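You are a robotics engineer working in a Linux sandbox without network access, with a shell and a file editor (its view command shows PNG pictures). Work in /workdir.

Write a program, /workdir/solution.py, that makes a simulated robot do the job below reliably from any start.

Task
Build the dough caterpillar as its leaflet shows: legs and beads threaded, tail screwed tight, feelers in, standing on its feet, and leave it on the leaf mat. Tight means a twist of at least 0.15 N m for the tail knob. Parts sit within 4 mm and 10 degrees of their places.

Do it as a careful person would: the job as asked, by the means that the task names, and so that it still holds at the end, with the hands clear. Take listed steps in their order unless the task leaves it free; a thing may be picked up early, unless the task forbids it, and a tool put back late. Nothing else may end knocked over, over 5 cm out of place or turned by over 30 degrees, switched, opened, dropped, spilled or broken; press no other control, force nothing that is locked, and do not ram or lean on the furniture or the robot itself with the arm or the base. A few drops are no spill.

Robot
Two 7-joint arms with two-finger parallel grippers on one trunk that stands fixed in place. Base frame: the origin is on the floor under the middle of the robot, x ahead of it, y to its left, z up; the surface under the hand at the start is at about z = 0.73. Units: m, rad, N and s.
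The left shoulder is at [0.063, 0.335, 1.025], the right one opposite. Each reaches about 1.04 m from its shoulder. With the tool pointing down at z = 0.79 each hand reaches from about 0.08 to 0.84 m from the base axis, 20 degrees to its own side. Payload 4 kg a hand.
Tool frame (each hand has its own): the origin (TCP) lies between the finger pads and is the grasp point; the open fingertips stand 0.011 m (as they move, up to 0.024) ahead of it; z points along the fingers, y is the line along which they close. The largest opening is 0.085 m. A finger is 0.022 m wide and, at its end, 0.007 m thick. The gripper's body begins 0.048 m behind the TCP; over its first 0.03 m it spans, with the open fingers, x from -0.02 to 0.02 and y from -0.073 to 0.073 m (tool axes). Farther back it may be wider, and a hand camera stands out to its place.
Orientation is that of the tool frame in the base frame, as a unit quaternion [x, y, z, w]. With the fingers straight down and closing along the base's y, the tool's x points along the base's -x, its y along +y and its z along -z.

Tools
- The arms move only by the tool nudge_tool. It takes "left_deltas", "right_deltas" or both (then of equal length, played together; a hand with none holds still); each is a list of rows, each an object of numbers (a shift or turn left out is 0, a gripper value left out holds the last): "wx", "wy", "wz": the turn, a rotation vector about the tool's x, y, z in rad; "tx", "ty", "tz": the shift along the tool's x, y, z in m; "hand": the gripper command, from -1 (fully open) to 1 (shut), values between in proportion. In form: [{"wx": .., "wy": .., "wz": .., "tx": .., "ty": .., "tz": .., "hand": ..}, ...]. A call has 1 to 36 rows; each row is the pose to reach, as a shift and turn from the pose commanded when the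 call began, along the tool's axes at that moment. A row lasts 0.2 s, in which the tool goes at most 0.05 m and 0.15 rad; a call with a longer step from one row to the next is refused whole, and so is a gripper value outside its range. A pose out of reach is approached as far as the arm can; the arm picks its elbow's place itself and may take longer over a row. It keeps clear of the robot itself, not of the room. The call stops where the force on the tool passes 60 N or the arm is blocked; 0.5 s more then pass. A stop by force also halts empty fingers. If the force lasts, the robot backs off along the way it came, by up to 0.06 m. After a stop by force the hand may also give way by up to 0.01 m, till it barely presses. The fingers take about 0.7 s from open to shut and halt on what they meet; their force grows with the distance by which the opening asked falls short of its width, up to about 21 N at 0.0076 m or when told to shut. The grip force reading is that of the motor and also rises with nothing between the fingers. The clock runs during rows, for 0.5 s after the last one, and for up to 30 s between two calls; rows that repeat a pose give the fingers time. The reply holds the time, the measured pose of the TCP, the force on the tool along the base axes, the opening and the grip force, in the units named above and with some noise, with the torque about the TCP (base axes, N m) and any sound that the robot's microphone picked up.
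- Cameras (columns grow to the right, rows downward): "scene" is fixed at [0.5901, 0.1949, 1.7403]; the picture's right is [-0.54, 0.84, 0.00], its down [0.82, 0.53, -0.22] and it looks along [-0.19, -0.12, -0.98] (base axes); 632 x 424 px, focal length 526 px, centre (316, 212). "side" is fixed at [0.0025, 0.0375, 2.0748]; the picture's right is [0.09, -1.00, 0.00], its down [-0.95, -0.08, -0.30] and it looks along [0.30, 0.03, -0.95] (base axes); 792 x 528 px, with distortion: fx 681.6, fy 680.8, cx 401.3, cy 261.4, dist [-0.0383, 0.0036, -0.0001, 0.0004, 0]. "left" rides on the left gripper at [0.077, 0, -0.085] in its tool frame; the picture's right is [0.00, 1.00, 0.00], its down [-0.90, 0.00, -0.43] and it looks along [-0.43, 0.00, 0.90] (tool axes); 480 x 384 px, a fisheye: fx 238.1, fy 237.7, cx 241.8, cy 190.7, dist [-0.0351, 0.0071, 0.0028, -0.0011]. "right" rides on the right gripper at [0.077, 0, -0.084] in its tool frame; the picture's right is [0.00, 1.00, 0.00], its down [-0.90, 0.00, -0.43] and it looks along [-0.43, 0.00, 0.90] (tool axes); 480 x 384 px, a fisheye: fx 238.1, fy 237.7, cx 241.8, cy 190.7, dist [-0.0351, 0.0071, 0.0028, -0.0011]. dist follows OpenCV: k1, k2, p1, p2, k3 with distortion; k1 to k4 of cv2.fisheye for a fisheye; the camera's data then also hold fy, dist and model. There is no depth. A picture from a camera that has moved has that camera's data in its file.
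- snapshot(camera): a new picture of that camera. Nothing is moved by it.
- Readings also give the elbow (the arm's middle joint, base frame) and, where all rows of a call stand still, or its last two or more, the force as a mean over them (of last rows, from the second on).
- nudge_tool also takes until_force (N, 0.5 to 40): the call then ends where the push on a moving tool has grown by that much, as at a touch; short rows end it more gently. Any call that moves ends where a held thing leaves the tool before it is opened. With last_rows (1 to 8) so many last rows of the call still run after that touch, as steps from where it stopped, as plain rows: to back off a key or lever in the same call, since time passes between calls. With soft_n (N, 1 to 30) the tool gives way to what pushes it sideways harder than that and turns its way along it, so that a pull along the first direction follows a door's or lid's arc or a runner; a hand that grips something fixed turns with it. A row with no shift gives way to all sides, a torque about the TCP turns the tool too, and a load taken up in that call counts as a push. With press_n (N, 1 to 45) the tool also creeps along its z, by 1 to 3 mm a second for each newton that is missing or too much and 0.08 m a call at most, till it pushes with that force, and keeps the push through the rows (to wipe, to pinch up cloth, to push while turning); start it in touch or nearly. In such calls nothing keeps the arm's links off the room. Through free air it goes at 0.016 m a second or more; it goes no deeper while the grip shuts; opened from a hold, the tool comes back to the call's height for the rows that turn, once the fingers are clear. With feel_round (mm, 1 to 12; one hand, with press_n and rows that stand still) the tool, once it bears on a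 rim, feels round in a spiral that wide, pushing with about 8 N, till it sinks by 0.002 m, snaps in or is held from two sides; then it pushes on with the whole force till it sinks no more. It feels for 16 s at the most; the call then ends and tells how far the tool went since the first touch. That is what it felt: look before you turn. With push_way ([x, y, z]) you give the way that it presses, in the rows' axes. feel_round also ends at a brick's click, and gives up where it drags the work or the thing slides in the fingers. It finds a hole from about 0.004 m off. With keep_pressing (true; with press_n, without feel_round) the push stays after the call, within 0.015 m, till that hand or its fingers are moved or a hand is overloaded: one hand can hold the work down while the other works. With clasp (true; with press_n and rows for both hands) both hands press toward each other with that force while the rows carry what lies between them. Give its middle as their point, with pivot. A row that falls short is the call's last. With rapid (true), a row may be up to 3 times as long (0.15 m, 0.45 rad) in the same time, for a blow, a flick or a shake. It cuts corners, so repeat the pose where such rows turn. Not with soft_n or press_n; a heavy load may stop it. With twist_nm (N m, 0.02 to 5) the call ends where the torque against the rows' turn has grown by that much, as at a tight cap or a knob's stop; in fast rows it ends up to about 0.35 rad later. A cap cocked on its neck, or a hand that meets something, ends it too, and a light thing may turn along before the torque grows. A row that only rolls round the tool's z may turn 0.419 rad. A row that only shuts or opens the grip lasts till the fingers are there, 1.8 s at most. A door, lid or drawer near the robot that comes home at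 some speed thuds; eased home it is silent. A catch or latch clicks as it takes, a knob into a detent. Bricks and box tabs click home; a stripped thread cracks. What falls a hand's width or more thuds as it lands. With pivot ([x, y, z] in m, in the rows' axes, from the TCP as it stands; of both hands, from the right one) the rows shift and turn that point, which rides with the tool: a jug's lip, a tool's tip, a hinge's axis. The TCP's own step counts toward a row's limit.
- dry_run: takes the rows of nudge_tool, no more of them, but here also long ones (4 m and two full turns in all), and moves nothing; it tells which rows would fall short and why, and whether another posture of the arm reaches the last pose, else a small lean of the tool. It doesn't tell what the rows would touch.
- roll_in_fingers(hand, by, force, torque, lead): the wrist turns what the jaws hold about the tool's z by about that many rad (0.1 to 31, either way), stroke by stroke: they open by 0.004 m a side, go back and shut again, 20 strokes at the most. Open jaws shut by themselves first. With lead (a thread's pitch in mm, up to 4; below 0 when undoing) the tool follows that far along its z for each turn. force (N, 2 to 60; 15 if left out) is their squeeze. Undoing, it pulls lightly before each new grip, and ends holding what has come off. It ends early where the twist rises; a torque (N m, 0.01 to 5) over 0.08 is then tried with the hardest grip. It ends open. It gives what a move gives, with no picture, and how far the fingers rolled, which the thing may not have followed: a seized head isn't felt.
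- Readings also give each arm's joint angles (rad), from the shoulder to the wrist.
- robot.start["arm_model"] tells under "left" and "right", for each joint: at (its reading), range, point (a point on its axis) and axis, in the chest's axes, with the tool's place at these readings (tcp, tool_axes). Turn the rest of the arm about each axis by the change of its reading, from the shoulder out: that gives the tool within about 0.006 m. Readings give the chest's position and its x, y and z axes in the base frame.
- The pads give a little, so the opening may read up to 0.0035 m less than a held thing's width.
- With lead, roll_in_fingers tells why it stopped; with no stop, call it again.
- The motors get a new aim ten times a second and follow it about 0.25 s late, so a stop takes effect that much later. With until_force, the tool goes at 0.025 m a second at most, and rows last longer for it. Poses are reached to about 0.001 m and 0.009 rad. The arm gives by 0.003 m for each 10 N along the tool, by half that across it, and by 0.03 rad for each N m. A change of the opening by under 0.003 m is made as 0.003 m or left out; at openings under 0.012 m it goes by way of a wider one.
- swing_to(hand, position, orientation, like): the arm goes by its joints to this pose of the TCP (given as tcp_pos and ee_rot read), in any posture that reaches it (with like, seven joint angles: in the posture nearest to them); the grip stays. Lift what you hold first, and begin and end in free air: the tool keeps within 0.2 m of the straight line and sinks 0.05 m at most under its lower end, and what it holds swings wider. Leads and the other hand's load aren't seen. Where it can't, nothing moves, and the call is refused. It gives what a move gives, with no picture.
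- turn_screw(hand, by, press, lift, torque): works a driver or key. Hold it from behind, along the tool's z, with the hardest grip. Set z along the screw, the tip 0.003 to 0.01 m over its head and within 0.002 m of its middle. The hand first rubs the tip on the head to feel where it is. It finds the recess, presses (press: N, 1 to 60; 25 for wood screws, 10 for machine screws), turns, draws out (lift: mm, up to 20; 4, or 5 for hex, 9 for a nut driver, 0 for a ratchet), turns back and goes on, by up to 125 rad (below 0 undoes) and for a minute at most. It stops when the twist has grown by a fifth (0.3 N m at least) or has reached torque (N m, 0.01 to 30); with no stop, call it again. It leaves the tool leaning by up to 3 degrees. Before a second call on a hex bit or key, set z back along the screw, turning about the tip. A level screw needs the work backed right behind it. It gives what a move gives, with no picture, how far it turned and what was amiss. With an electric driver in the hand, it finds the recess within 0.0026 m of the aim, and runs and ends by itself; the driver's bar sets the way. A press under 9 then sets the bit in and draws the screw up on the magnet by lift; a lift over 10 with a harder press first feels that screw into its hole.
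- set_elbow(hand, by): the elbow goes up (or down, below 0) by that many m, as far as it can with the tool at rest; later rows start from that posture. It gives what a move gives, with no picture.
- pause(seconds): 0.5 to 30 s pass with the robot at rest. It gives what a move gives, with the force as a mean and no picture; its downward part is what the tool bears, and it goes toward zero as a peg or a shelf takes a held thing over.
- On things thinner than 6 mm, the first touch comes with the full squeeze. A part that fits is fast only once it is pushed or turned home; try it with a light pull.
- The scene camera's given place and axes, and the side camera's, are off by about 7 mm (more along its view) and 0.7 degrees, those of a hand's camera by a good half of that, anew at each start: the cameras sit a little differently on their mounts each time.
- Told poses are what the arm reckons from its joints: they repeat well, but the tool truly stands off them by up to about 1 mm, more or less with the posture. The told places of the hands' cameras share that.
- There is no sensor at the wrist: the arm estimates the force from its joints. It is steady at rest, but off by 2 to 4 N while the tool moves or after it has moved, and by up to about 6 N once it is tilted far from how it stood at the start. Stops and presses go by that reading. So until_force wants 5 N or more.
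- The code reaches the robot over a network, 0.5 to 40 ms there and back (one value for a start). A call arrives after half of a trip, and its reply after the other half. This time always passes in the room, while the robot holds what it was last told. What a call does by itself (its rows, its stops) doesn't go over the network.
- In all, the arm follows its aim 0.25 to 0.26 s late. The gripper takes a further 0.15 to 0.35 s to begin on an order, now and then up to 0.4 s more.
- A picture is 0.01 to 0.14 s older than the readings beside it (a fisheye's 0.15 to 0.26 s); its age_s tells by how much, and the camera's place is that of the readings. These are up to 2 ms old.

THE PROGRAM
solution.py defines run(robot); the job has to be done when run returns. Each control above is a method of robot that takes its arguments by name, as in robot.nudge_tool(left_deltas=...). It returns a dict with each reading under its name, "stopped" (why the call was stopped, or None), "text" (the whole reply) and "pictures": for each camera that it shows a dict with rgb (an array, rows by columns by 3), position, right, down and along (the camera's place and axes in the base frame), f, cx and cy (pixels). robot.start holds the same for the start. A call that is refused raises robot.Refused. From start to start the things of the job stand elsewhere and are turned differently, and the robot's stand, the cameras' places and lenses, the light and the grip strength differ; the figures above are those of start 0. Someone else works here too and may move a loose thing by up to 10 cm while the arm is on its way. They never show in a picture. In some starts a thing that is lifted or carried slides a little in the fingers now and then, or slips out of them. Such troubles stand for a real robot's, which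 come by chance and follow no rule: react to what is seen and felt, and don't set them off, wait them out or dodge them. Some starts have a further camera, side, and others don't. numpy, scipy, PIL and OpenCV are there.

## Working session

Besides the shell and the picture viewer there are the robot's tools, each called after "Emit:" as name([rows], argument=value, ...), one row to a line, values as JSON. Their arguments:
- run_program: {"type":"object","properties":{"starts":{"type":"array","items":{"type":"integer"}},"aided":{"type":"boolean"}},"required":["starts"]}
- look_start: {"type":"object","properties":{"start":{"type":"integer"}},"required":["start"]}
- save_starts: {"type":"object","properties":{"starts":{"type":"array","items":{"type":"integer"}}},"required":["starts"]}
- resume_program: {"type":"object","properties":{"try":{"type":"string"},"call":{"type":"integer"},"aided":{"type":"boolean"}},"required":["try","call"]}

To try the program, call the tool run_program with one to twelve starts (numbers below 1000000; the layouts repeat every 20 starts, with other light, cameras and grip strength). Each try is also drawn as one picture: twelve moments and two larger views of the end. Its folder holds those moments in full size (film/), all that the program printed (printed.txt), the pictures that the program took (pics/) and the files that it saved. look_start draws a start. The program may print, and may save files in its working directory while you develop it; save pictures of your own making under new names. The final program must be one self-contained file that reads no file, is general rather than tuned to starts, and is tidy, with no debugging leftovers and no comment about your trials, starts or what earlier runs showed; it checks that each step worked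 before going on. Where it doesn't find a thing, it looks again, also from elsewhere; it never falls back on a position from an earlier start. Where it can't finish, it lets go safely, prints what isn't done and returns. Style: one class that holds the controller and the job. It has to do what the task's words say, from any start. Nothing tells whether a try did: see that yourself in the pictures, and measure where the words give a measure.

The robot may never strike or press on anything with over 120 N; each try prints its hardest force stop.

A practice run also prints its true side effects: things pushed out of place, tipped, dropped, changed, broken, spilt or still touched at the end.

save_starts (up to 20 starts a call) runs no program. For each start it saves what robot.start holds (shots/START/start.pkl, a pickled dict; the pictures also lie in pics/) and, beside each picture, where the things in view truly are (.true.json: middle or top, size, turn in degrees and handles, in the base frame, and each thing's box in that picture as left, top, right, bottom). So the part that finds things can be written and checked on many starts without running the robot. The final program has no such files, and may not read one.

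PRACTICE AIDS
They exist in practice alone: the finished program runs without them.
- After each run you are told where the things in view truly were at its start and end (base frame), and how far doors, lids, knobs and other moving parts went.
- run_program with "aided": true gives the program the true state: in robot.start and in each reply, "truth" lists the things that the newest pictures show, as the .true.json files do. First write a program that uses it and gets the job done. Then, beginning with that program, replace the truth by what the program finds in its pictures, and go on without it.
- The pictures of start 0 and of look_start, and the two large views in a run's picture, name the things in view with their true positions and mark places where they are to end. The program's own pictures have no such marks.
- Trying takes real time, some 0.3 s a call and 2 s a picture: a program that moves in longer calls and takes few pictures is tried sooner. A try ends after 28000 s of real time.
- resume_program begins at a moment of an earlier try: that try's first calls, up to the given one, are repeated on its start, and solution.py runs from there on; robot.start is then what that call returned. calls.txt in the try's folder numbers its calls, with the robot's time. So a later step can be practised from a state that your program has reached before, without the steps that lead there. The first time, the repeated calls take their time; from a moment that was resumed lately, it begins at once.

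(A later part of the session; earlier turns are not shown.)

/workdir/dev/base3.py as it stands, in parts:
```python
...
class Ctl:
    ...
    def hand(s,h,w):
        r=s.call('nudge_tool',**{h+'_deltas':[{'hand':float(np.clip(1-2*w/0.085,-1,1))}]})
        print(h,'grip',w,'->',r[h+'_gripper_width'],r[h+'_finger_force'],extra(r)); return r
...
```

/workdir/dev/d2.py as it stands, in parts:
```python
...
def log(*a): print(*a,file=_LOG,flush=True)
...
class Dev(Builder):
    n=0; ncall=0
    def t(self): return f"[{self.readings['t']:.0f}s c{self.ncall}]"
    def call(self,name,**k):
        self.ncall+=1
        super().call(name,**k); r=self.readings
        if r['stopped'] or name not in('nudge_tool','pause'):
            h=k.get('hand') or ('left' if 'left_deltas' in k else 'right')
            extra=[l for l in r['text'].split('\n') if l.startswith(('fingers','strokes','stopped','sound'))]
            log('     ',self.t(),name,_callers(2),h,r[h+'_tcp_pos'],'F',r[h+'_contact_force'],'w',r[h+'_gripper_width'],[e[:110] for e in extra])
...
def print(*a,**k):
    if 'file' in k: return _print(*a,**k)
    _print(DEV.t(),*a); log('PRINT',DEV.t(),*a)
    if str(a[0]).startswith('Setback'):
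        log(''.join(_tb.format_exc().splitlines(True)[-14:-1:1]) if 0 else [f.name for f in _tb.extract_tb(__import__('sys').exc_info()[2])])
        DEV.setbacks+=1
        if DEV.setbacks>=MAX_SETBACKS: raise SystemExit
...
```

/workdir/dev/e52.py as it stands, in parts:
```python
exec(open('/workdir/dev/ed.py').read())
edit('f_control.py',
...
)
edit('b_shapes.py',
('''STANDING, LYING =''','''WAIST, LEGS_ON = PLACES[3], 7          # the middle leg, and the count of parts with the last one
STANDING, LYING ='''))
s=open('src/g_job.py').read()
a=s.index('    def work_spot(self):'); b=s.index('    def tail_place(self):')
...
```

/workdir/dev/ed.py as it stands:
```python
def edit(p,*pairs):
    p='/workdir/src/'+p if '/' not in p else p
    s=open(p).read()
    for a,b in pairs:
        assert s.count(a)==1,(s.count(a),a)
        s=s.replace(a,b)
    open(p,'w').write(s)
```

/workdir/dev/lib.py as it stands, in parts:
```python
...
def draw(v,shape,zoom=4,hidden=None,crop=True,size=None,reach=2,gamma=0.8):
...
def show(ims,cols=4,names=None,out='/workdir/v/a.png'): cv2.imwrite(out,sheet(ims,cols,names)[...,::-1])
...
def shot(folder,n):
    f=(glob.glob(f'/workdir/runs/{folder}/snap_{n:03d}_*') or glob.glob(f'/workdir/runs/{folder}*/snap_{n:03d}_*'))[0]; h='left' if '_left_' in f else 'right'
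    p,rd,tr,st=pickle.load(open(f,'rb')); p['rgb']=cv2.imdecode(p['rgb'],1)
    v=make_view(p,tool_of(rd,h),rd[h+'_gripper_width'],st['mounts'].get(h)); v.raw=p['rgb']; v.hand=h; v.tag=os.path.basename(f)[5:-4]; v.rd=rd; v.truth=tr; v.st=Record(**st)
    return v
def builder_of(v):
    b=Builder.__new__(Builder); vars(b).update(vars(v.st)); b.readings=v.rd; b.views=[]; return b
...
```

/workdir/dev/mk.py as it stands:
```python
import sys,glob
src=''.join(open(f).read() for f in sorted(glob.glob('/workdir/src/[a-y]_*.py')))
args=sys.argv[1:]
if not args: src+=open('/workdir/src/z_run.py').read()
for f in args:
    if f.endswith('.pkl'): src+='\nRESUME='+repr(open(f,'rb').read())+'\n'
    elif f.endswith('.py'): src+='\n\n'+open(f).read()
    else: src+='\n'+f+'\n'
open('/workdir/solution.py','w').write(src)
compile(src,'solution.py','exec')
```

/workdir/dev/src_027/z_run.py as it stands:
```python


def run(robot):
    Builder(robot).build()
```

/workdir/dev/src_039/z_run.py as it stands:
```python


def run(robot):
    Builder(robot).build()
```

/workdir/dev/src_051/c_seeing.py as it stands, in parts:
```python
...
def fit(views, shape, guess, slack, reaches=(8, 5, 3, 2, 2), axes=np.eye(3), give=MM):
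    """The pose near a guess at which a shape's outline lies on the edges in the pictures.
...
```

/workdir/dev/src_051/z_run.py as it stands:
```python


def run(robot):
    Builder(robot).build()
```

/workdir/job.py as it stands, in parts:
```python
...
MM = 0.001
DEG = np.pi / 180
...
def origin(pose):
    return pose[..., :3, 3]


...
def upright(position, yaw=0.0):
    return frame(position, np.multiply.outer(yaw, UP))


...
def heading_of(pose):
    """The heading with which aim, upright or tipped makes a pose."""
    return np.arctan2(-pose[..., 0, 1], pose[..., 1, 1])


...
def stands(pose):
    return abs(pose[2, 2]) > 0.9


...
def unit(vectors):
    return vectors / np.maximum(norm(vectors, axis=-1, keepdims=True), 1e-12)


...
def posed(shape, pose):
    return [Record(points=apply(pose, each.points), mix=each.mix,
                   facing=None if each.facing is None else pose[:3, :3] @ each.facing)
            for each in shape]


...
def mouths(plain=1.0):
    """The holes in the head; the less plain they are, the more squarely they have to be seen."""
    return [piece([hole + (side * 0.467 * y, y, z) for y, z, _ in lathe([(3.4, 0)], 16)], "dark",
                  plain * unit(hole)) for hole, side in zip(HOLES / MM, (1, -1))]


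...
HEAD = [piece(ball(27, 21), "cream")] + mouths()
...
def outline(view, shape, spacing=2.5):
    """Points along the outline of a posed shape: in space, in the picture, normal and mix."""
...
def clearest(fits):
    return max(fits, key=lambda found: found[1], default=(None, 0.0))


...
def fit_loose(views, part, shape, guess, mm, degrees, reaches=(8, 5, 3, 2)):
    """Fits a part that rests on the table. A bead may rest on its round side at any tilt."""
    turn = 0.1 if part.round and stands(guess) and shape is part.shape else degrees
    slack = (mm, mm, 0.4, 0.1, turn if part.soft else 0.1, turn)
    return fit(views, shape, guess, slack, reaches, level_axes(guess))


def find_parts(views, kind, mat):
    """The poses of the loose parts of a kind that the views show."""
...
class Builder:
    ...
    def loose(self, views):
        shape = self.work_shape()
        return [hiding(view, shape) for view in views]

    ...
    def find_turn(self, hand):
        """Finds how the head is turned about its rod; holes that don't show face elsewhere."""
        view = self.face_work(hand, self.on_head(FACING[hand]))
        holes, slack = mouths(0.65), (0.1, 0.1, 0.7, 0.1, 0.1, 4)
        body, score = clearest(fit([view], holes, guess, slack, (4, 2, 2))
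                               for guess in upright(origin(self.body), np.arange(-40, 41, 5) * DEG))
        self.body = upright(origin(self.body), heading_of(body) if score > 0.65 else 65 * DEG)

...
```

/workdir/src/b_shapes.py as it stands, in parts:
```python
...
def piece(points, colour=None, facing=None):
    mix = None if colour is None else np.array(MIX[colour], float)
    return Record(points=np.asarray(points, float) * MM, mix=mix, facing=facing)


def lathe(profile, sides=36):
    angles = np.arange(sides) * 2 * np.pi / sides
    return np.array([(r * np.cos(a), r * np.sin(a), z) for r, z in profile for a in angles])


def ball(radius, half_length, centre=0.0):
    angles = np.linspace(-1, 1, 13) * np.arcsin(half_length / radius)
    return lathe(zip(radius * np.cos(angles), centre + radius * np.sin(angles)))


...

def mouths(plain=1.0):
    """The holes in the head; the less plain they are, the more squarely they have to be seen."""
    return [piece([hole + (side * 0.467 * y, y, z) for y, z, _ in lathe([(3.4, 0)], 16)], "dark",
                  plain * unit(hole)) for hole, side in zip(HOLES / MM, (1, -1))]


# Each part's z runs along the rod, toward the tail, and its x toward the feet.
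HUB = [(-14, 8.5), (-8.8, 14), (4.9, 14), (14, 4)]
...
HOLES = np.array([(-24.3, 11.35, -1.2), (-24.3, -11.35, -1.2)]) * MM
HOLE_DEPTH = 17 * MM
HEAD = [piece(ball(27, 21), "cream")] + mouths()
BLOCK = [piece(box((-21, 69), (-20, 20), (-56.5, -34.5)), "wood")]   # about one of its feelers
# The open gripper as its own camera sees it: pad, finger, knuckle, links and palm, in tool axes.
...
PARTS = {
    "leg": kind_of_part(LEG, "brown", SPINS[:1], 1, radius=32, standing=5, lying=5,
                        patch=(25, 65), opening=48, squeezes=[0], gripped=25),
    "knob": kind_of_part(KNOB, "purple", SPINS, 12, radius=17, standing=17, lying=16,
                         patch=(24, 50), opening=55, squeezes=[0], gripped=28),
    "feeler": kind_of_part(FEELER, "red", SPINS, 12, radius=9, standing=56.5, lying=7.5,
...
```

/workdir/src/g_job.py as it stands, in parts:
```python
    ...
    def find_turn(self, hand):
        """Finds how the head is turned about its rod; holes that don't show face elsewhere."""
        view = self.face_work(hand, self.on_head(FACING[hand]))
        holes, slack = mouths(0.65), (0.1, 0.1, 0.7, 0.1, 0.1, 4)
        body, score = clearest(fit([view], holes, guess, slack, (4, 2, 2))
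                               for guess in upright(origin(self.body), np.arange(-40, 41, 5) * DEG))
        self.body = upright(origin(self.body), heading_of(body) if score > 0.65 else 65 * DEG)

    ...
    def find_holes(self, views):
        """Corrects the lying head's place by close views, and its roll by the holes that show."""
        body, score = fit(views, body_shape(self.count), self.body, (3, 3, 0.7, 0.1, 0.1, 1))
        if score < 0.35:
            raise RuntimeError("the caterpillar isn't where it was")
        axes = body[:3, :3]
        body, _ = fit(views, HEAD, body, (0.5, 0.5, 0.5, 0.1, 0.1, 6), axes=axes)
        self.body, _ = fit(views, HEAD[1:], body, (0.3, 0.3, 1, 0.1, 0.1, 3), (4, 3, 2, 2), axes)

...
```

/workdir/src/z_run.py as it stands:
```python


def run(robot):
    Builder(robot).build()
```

```bash
cd /workdir && sed -n 100,201p src/c_seeing.py; cat v/t9.txt; cat > dev/t54.py <<'EOF'
exec(open('dev/lib.py').read())
ims=[]
for folder,n in (('040_start11',4),('040_start9',4),('040_start9',20),('040_start6',4),('040_start12',4),('040_start9',8)):
    v=shot(folder,n); b=builder_of(v)
    b.travel=lambda *a:None; b.look=lambda h:v
    t=[t['yaw'] for t in v.truth or [] if 'head' in t['name']]
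    b.find_turn(v.hand); row=[]
    for pl in (1,0.65,0.55,0.45,0.4):
        holes, slack = mouths(pl), (0.1, 0.1, 0.7, 0.1, 0.1, 4)
        body, score = clearest(fit([v], holes, guess, slack, (4, 2, 2)) for guess in upright(origin(b.body), np.arange(-40, 41, 5) * DEG))
        row.append((pl,round(heading_of(body)/DEG),round(score,2)))
    print(folder,n,t,row)
    ims.append(draw(v,posed(HEAD,upright(origin(b.body),t[0]*DEG)),size=400))
show(ims,3)
EOF
python3 dev/t54.py
```

```text
def outline(view, shape, spacing=2.5):
    """Points along the outline of a posed shape: in space, in the picture, normal and mix."""
    eye = origin(view.pose)
    shape = [each for each in shape if each.facing is None
             or each.facing @ unit(eye - each.points.mean(axis=0)) > 0.35]
    ahead = unit(sum(unit(each.points.mean(axis=0) - eye) for each in shape if each.mix is not None))
    across = unit(np.cross(ahead, view.pose[:3, 1]))
    axes = np.column_stack([across, np.cross(ahead, across), ahead])
    hulls, rims = [], []
    for each in shape:
        local = (each.points - eye) @ axes
        flat = local[:, :2] / np.maximum(local[:, 2:], 0.1 * norm(local, axis=1, keepdims=True))
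        order = cv2.convexHull(flat.astype(np.float32), returnPoints=False)[:, 0]
        order = np.r_[order, order[0]]
        outward = unit(np.diff(flat[order], axis=0)[:, ::-1] * (1, -1))
        if each.facing is None:
            hulls.append((each, outward, (outward * flat[order[1:]]).sum(axis=1)))
        if each.mix is not None:
            rims.append((each, each.points[order], outward))
    found = []
    for each, corners, outward in rims:
        angles = norm(np.diff(unit(corners - eye), axis=0), axis=1)
        lengths = np.r_[0, np.cumsum(angles)] * view.focal[0]
        marks = np.arange(spacing / 2, lengths[-1], spacing)
        side = np.searchsorted(lengths, marks) - 1
        share = (marks - lengths[side]) / np.diff(lengths)[side]
        ranges = norm(corners - eye, axis=1)
        share = share * ranges[side] / (share * ranges[side] + (1 - share) * ranges[side + 1])
        points = corners[side] + (corners[side + 1] - corners[side]) * share[:, None]
        local = (points - eye) @ axes
        beyond = local[:, :2] / local[:, 2:] + outward[side] * 1.5 / view.focal[0]
        pixels = project(view, points)
        keep = in_picture(view, pixels)
        for other, normals, limits in hulls:
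            if other is not each and (each.facing is None or other.mix is None):
                keep &= (beyond @ normals.T > limits).any(axis=1)
        along = unit(project(view, points + unit(np.diff(corners, axis=0))[side] * 1e-5) - pixels)
        found.append(np.c_[points, pixels, along[:, ::-1] * (1, -1),
                           np.tile(each.mix, (len(points), 1))][keep])
    return np.split(np.concatenate(found), (3, 5, 7), axis=1)


def edges(view, pixels, normals, mixes, reach):
    """How far along each normal the picture's edge lies, and how much that finding counts."""
    steps = np.arange(-reach - 1.5, reach + 1.6, 0.5)
    colours = sample(view, pixels[:, None] + normals[:, None] * steps[:, None])
    profile = (colours * mixes[:, None]).sum(axis=2)
    fall, steps = profile[:, :-4] - profile[:, 4:], steps[2:-2]
    left, middle, right = fall[:, :-2], fall[:, 1:-1], fall[:, 2:]
    peaks = np.where((middle >= left) & (middle >= right), middle, 0)
    best = np.argmax(peaks / (1 + (steps[1:-1] / reach) ** 2), axis=1)
    left, middle, right, peak = (row[np.arange(len(best)), best]
                                 for row in (left, middle, right, peaks))
    offsets = steps[1:-1][best] + 0.25 * (right - left) / np.maximum(2 * middle - left - right, 1e-6)
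    return np.where(peak > 0, offsets, 0), np.clip((peak - 0.04) / 0.08, 0, 1)


def fit(views, shape, guess, slack, reaches=(8, 5, 3, 2, 2), axes=np.eye(3), give=MM):
    """The pose near a guess at which a shape's outline lies on the edges in the pictures.

    slack is the uncertainty of the guess along and about the axes, in mm and degrees; the
    shape may also swell a little. Returns the pose and the share of the outline that the
    pictures bear out.
    """
    scale = np.r_[np.multiply(slack, np.repeat((MM, DEG), 3)), 0.4]
    change, pose, score = np.zeros(7), guess, 0.0
    for reach in reaches:
        slopes, gaps, weights = [], [], []
        for view in views:
            points, pixels, normals, mixes = outline(view, posed(shape, pose) + view.blanks)
            if len(points):
                offsets, counts = edges(view, pixels, normals, mixes, reach)
                pull = ((project(view, points + axes.T[:, None] * 1e-5) - pixels) * normals).sum(2)
                twist = np.cross((points - origin(pose)) @ axes, pull.T)
                swell = 1 + give * view.focal[0] / norm(points - origin(view.pose), axis=1)
                slopes.append(np.c_[pull.T / 1e-5, twist / 1e-5, swell] * scale)
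                gaps.append(offsets - change[6] * scale[6] * swell)
                weights.append(counts)
        if sum(map(len, gaps)) < 12:
            return guess, 0.0
        slopes, gaps, weights = (np.concatenate(rows) for rows in (slopes, gaps, weights))
        step = np.zeros(7)
        for tolerance in (reach, reach / 2, reach / 4, reach / 4):
            trust = weights / (1 + ((gaps - slopes @ step) / tolerance) ** 2) ** 2
            step = np.linalg.solve(slopes.T * trust @ slopes + np.eye(7),
                                   slopes.T * trust @ gaps - change)
        change += step
        score = np.mean(weights * np.exp(-(gaps - slopes @ step) ** 2))
        shift, turn = (change * scale)[:6].reshape(2, 3) @ axes.T
        pose = placed(frame(turn=turn) @ guess, origin(guess) + shift)
    return pose, score


def cover(view, shape, colour):
    """The share of a posed shape's outline that has the colour just inside it."""
    solid = [each for each in shape if each.facing is None]
    _, pixels, normals, _ = outline(view, solid + view.blanks)
    if len(pixels) < 6:
        return 0.0
    return coloured(sample(view, (pixels - 2 * normals)[None]), colour).mean()Traceback (most recent call last):
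  File "/workdir/dev/t54.py", line 10, in <module>
    body, score = clearest(fit([v], holes, guess, slack, (4, 2, 2)) for guess in upright(origin(b.body), np.arange(-40, 41, 5) * DEG))
                  ~~~~~~~~^^^^^^^^^^^^^^^^^^^^^^^^^^^^^^^^^^^^^^^^^^^^^^^^^^^^^^^^^^^^^^^^^^^^^^^^^^^^^^^^^^^^^^^^^^^^^^^^^^^^^^^^^^^^
  File "/workdir/job.py", line 470, in clearest
    return max(fits, key=lambda found: found[1], default=(None, 0.0))
  File "/workdir/dev/t54.py", line 10, in <genexpr>
    body, score = clearest(fit([v], holes, guess, slack, (4, 2, 2)) for guess in upright(origin(b.body), np.arange(-40, 41, 5) * DEG))
                           ~~~^^^^^^^^^^^^^^^^^^^^^^^^^^^^^^^^^^^^^
  File "/workdir/job.py", line 427, in fit
    points, pixels, normals, mixes = outline(view, posed(shape, pose) + view.blanks)
                                     ~~~~~~~^^^^^^^^^^^^^^^^^^^^^^^^^^^^^^^^^^^^^^^^
  File "/workdir/job.py", line 363, in outline
    ahead = unit(sum(unit(each.points.mean(axis=0) - eye) for each in shape if each.mix is not None))
  File "/workdir/job.py", line 100, in unit
    return vectors / np.maximum(norm(vectors, axis=-1, keepdims=True), 1e-12)
                                ~~~~^^^^^^^^^^^^^^^^^^^^^^^^^^^^^^^^^
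    return sqrt(add.reduce(s, axis=axis, keepdims=keepdims))
                ~~~~~~~~~~^^^^^^^^^^^^^^^^^^^^^^^^^^^^^^^^^
numpy.exceptions.AxisError: axis -1 is out of bounds for array of dimension 0
```

View /workdir/v/a.png

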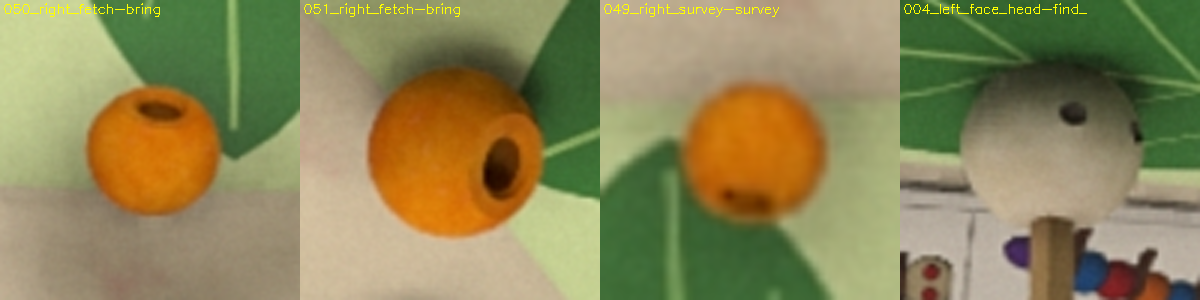

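```bash
cd /workdir && cat > dev/e53.py <<'EOF'
exec(open('/workdir/dev/ed.py').read())
edit('c_seeing.py',
('''    ahead = unit(sum(unit(each.points.mean(axis=0) - eye) for each in shape if each.mix is not None))
    across''','''    middles = [each.points.mean(axis=0) for each in shape if each.mix is not None]
    if not middles:
        return np.split(np.zeros((0, 10)), (3, 5, 7), axis=1)
    ahead = unit(unit(middles - eye).sum(axis=0))
    across'''),
('< 12:','< 7:'))
EOF
python3 dev/e53.py; python3 dev/t54.py; cat v/t9.txt
```

```text
040_start11 4 [-15.0] [(1, -14, np.float64(0.9)), (0.65, -14, np.float64(0.96)), (0.55, -14, np.float64(0.96)), (0.45, -14, np.float64(0.96)), (0.4, -14, np.float64(0.96))]
040_start9 4 [-23.0] [(1, -23, np.float64(0.91)), (0.65, -23, np.float64(0.91)), (0.55, -23, np.float64(0.91)), (0.45, -23, np.float64(0.91)), (0.4, -23, np.float64(0.88))]
040_start9 20 [75.0] [(1, 24, np.float64(0.34)), (0.65, 24, np.float64(0.34)), (0.55, 24, np.float64(0.34)), (0.45, -25, np.float64(0.12)), (0.4, -20, np.float64(0.09))]
040_start6 4 [-14.0] [(1, -14, np.float64(0.88)), (0.65, -14, np.float64(0.88)), (0.55, -14, np.float64(0.87)), (0.45, -13, np.float64(0.8)), (0.4, -13, np.float64(0.8))]
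040_start12 4 [33.0] [(1, 32, np.float64(0.85)), (0.65, -18, np.float64(0.88)), (0.55, -18, np.float64(0.88)), (0.45, -18, np.float64(0.88)), (0.4, -18, np.float64(0.88))]
040_start9 8 [-89.0] [(1, -25, np.float64(0.13)), (0.65, -19, np.float64(0.13)), (0.55, 31, np.float64(0.13)), (0.45, 25, np.float64(0.13)), (0.4, 31, np.float64(0.13))]
```

View /workdir/v/a.png

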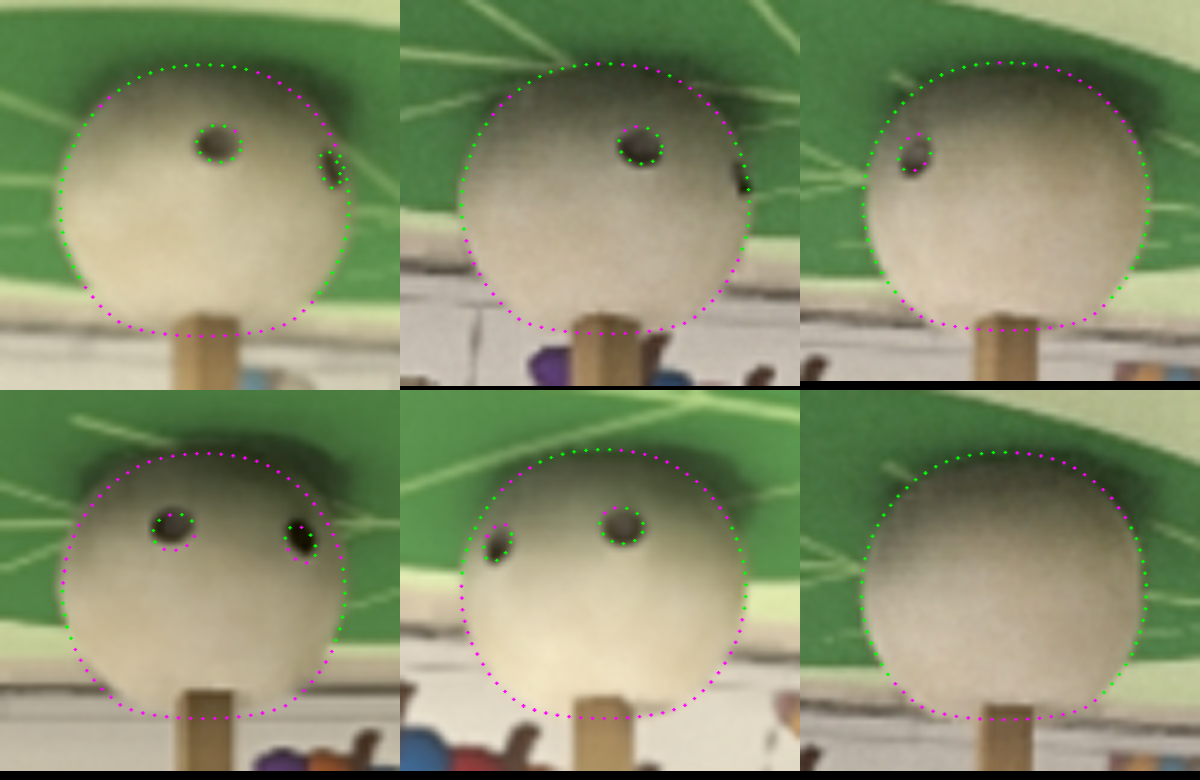

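```bash
cd /workdir && cat > dev/e54.py <<'EOF'
exec(open('/workdir/dev/ed.py').read())
edit('b_shapes.py',
('''def mouths(plain=1.0):
    """The holes in the head; the less plain they are, the more squarely they have to be seen."""
    return [piece([hole + (side * 0.467 * y, y, z) for y, z, _ in lathe([(3.4, 0)], 16)], "dark",
                  plain * unit(hole)) for hole, side in zip(HOLES / MM, (1, -1))]


''',''),
('''HEAD = [piece(ball(27, 21), "cream")] + mouths()
''','''MOUTHS = [piece([hole + (side * 0.467 * y, y, z) for y, z, _ in lathe([(3.4, 0)], 16)], "dark",
                unit(hole)) for hole, side in zip(HOLES / MM, (1, -1))]
HEAD = [piece(ball(27, 21), "cream")] + MOUTHS
'''))
edit('g_job.py',
('''        holes, slack = mouths(0.65), (0.1, 0.1, 0.7, 0.1, 0.1, 4)
        body, score = clearest(fit([view], holes, guess, slack, (4, 2, 2))
                               for guess in upright(origin(self.body), np.arange(-40, 41, 5) * DEG))
''','''        fits = [fit([view], MOUTHS, guess, (0.1, 0.1, 0.7, 0.1, 0.1, 4), (4, 2, 2))
                for guess in upright(origin(self.body), np.arange(-40, 41, 5) * DEG)]
        marks = [len(outline(view, posed(MOUTHS, body))[0]) * (score - 0.5) for body, score in fits]
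        body, score = fits[np.argmax(marks)]   # two holes that are borne out count more than one
'''),
('fit(views, HEAD[1:], body','fit(views, MOUTHS, body'))
EOF
python3 dev/e54.py; cat > dev/t53.py <<'EOF'
exec(open('dev/lib.py').read())
for f in sorted(glob.glob('runs/0[234]*/snap_*find_turn*')):
    folder=f.split('/')[1]; n=int(f.split('snap_')[1][:3])
    try: v=shot(folder,n); b=builder_of(v)
    except Exception as e: continue
    if b.count: continue
    b.travel=lambda *a:None; b.look=lambda h:v
    t=[t['yaw'] for t in v.truth or [] if 'head' in t['name']]
    try: b.find_turn(v.hand)
    except RuntimeError as e: print(folder,n,e); continue
    print(folder[:3],folder[9:],n,v.hand[0],round(heading_of(b.body)/DEG),t,end=' | ',flush=True)
EOF
python3 dev/t53.py; echo; cat v/t9.txt; cat > dev/t55.py <<'EOF'
exec(open('dev/lib.py').read())
for folder,ns in (('040_start3',(48,49,50,51)),):
  for n in ns:
    v=shot(folder,n); b=builder_of(v); t0=time.time()
    ps=find_parts(b.loose([v]),'orange',b.mat)
    print(folder,n,v.tag,[(origin(p).round(4).tolist(),round(heading_of(p)/DEG),round(np.arccos(p[2,2])/DEG)) for p in ps],round(time.time()-t0,1))
    print('    ',[(t['centre'],t.get('tilt'),t['yaw']) for t in v.truth if 'bead' in t['name'] and t.get('tilt')])
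    for p in ps:
        if not stands(p):
            q,s=fit_loose([v],PARTS['orange'],PARTS['orange'].shape,p,2,8,(8,5,3,2,2)); print('     refit',origin(q),heading_of(q)/DEG,np.arccos(q[2,2])/DEG,s)
EOF
python3 dev/t55.py
```

```text
020 0 4 r -6 [-6.0] | 020 0 5 r -6 [-6.0] | 020 0 6 r 65 [-6.0] | 020 0 9 r -6 [-6.0] | 020 0 10 r -6 [-6.0] | 020 0 11 r 65 [-6.0] | 020 0 14 r -5 [-6.0] | 020 0 15 r -6 [-6.0] | 020 0 16 r 65 [-6.0] | 020 0 19 r -6 [-6.0] | 020 0 20 r -6 [-6.0] | 020 0 21 r 65 [-6.0] | 020 1 4 r 24 [24.0] | 020 2 4 r 65 [-8.0] | 020 2 7 r 65 [-8.0] | 020 2 10 r -9 [-8.0] | 020 2 13 r -9 [-8.0] | 020 4 4 r 22 [21.0] | 020 4 7 r 21 [21.0] | 020 4 10 r 19 [21.0] | 021 0 8 r 0 [0.0] | 021 1 8 r 65 [0.0] | 021 1 13 r 65 [-90.0] | 021 1 18 r 65 [180.0] | 021 1 23 r 65 [89.0] | 021 1 28 r 65 [-1.0] | 021 1 33 r 65 [-91.0] | 021 1 38 r 65 [180.0] | 021 1 43 r 65 [90.0] | 021 1 48 r 65 [0.0] | 021 1 53 r 65 [-91.0] | 021 1 58 r 65 [179.0] | 021 1 63 r 65 [90.0] | 021 1 68 r 65 [0.0] | 021 1 73 r 65 [-90.0] | 021 1 78 r 65 [180.0] | 021 1 83 r 65 [90.0] | 021 1 88 r 65 [-1.0] | 021 1 93 r 65 [-91.0] | 021 1 98 r 65 [180.0] | 021 1 103 r 65 [90.0] | 021 1 108 r 65 [0.0] | 021 1 113 r 65 [-91.0] | 021 1 118 r 65 [180.0] | 021 1 123 r 65 [89.0] | 021 1 128 r 65 [-1.0] | 021 1 133 r 65 [-90.0] | 021 1 138 r 65 [179.0] | 021 1 143 r 65 [89.0] | 021 1 148 r 65 [0.0] | 021 1 153 r 65 [-91.0] | 021 1 158 r 65 [180.0] | 021 1 163 r 65 [90.0] | 021 1 168 r 65 [0.0] | 021 1 173 r 65 [-90.0] | 021 1 178 r 65 [180.0] | 021 4 12 r 65 [0.0] | 021 4 17 r 65 [-90.0] | 021 4 22 r 65 [-180.0] | 021 4 27 r 65 [90.0] | 021 4 32 r 65 [0.0] | 021 4 37 r 65 [-90.0] | 021 4 42 r 65 [-180.0] | 021 4 47 r 65 [90.0] | 021 4 52 r 65 [0.0] | 021 4 57 r 65 [-90.0] | 021 4 62 r 65 [-180.0] |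 021 4 67 r 65 [90.0] | 021 4 72 r 65 [0.0] | 021 4 77 r 65 [-90.0] | 021 4 82 r 65 [-180.0] | 021 4 87 r 65 [90.0] | 021 4 92 r 65 [0.0] | 021 4 97 r 65 [-90.0] | 021 4 102 r 65 [-179.0] | 021 4 107 r 65 [90.0] | 021 4 112 r 65 [0.0] | 021 4 117 r 65 [-90.0] | 021 4 122 r 65 [-180.0] | 021 4 127 r 65 [90.0] | 021 4 132 r 65 [0.0] | 021 4 137 r 65 [-89.0] | 021 4 142 r 65 [-180.0] | 021 4 147 r 65 [90.0] | 021 4 152 r 65 [0.0] | 021 4 157 r 65 [-90.0] | 021 4 162 r 65 [180.0] | 021 4 167 r 65 [90.0] | 021 4 172 r 65 [0.0] | 024 0 7 l 0 [0.0] | 024 0 19 l 0 [0.0] | 024 0 26 l -1 [0.0] | 024 0 33 l -1 [0.0] | 024 1 7 l 0 [0.0] | 024 2 7 l 1 [1.0] | 024 4 7 l 1 [0.0] | 024 4 19 l 0 [0.0] | 027 0 7 l 0 [0.0] | 027 1 7 l 0 [0.0] | 027 2 7 l 1 [1.0] | 027 3 7 l 31 [32.0] | 027 3 11 l 1 [0.0] | 027 3 23 l 0 [0.0] | 027 3 35 l 0 [0.0] | 027 5 7 l 0 [0.0] | 027 6 7 l 0 [0.0] | 027 7 7 l 34 [34.0] | 027 7 11 l 0 [0.0] | 027 7 17 l 1 [0.0] | 027 8 7 l 0 [0.0] | 027 8 14 l 0 [0.0] | 029 10 7 l 0 [0.0] | 029 10 14 l 0 [0.0] | 029 11 7 l 0 [0.0] | 029 12 7 l 32 [32.0] | 029 12 11 l 2 [0.0] | 029 13 7 l 0 [0.0] | 029 14 7 l 0 [0.0] | 029 2 7 l 0 [0.0] | 029 3 7 l 32 [32.0] | 029 3 11 l 1 [1.0] | 029 6 7 l 1 [0.0] | 029 7 7 l 34 [34.0] | 029 7 11 l 1 [0.0] | 029 9 7 l -1 [0.0] | 040 10 4 l -5 [-5.0] | 040 10 8 l 4 [3.0] | 040 11 4 l -14 [-15.0] | 040 11 8 l 0 [0.0] | 040 12 4 l 32 [33.0] | 040 12 8 l 1 [0.0] | 040 13 4 r 19 [20.0] | 040 13 8 l 2 [1.0] | 040 3 4 l 32 [32.0] | 040 3 8 l 0 [1.0] | 040 6 4 r -14 [-14.0] | 040 6 8 l 0 [0.0] | 040 8 4 l -3 [-3.0] | 040 8 8 l 1 [0.0] | 040 9 4 l -23 [-23.0] | 040 9 8 l 65 [-89.0] | 040 9 12 l 65 [-154.0] | 040 9 16 l 65 [141.0] | 040 9 20 l 65 [75.0] | 
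0 SHIFTr75 T Lr|1.3>A Lr/2.1 Br/1.9 Or/1.6 Ll|1.6>B Lr/1.8 Rr/1.5 Br/2.0 Lr|3.2 Ol|0.9 Kr|1.0 Fl|0.6 Fl|1.9 30
040_start3 48 048_left_survey-survey [([0.4332, 0.2897, 0.748], 0, 0)] 0.2
     [([0.505, -0.147, 0.754], 50, 139.0)]
040_start3 49 049_right_survey-survey [([0.5051, -0.1469, 0.754], -90, 81), ([0.4328, 0.2892, 0.748], 0, 0)] 0.4
     [([0.505, -0.147, 0.754], 50, 139.0)]
     refit [ 0.5051 -0.1469  0.754 ] -89.61707896166017 79.56934597944941 0.789717983045208
040_start3 50 050_right_fetch-bring [([0.5052, -0.1467, 0.754], 82, 52)] 0.2
     [([0.505, -0.147, 0.754], 50, 139.0)]
     refit [ 0.5052 -0.1467  0.754 ] 81.84578902734971 51.944634532953955 0.9785180661088747
040_start3 51 051_right_fetch-bring [([0.5048, -0.1463, 0.754], 81, 50)] 0.2
     [([0.505, -0.147, 0.754], 50, 139.0)]
     refit [ 0.5047 -0.1463  0.7541] 80.69258097708193 50.519288126124394 0.9259899932142712
```

```bash
cd /workdir && sed -i 's/^    n=0; ncall=0/    n=0; ncall=0; weak=0/' dev/d2.py && cat >> dev/d2.py <<'EOF'
_look=Dev.look
def _look2(self,hand):
    v=_look(self,hand)
    if self.count>=7 and self.truth:
        log('        truth',[(t['name'][:5],[round(c*1000) for c in t['centre']],t['yaw'],t.get('tilt',0)) for t in self.truth if 'centre' in t and any(k in t['name'] for k in('head','leg','knob'))])
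    return v
Dev.look=_look2
EOF
python3 dev/mk.py dev/d2.py runs/040_start13/state_0399.pkl MAX_SETBACKS=2; cat v/t9.txt
```

```text
0 SHIFTr75 T Lr|1.3>A Lr/2.1 Br/1.9 Or/1.6 Ll|1.6>B Lr/1.8 Rr/1.5 Br/2.0 Lr|3.2 Ol|0.9 Kr|1.0 Fl|0.6 Fl|1.9 30
3 SHIFTr90 T Lr|1.4>A Lr/2.1 Br/1.7 Or/1.6 Lr|H2.1>A Lr/2.3 Rr/1.6 Bl/H2.7 Ll|1.2 Ol|0.9 Kr|1.0 Fl|0.6 Fl|1.9 28
```

Emit:
resume_program(try="040_start13", call=399, aided=true)

```text
start 13: the program ran to its end; ended at 1096 s after 264 calls; force stops 0; side effects: none; picture: runs/052_start13/film.png
truly, at the start (base frame, m): leaf mat top [0.535, 0.04, 0.732], turned -90.0 degrees; caterpillar head middle [0.551, -0.007, 0.864], turned 20.0 degrees; leg piece middle [0.338, 0.082, 0.735], turned 0.0 degrees; dough bead middle [0.389, 0.005, 0.748], turned 92.0 degrees; dough bead middle [0.51, 0.335, 0.748], turned 85.0 degrees; leg piece middle [0.397, -0.198, 0.735], turned 4.0 degrees; dough bead middle [0.382, -0.064, 0.748], turned 66.0 degrees; dough bead middle [0.379, 0.206, 0.748], turned 67.0 degrees; leg piece middle [0.416, 0.332, 0.735], turned -172.0 degrees; dough bead middle [0.498, -0.215, 0.748], turned 89.0 degrees; feeler middle [0.618, 0.331, 0.765], turned 78.0 degrees; feeler middle [0.608, 0.284, 0.765], turned 78.0 degrees; tail knob middle [0.595, -0.205, 0.747], turned -59.0 degrees; feeler block middle [0.613, 0.307, 0.741], turned -102.0 degrees
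truly, at the end (base frame, m): leaf mat top [0.535, 0.04, 0.732], turned -90.0 degrees; caterpillar head middle [0.537, 0.05, 0.766], turned 178.0 degrees; leg piece middle [0.538, 0.136, 0.756], turned 73.0 degrees; dough bead middle [0.538, 0.113, 0.765], turned -1.0 degrees; dough bead middle [0.534, -0.051, 0.764], turned -1.0 degrees; leg piece middle [0.535, -0.028, 0.756], turned 113.0 degrees; dough bead middle [0.536, 0.031, 0.765], turned -1.0 degrees; dough bead middle [0.535, -0.005, 0.764], turned 179.0 degrees; leg piece middle [0.537, 0.054, 0.756], turned 96.0 degrees; dough bead middle [0.537, 0.077, 0.765], turned -1.0 degrees; feeler middle [0.555, 0.163, 0.802], turned 59.0 degrees; feeler middle [0.532, 0.164, 0.805], turned 89.0 degrees; tail knob middle [0.534, -0.085, 0.766], turned 179.0 degrees; feeler block middle [0.613, 0.308, 0.741], turned -102.0 degrees; heart middle [0.467, -0.383, 0.739], turned -80.0 degrees; door lever middle [0.088, 0.522, 1.021], turned to -0.0 degrees (shut 0.0, open 40.0)
truly, parts that move: door lever turns from 0 (shut) to 40 (open) degrees: -0 at the start, -0 to -0 on the way, -0 at the end
[1096s c663] The caterpillar is built and stands on the mat.
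```

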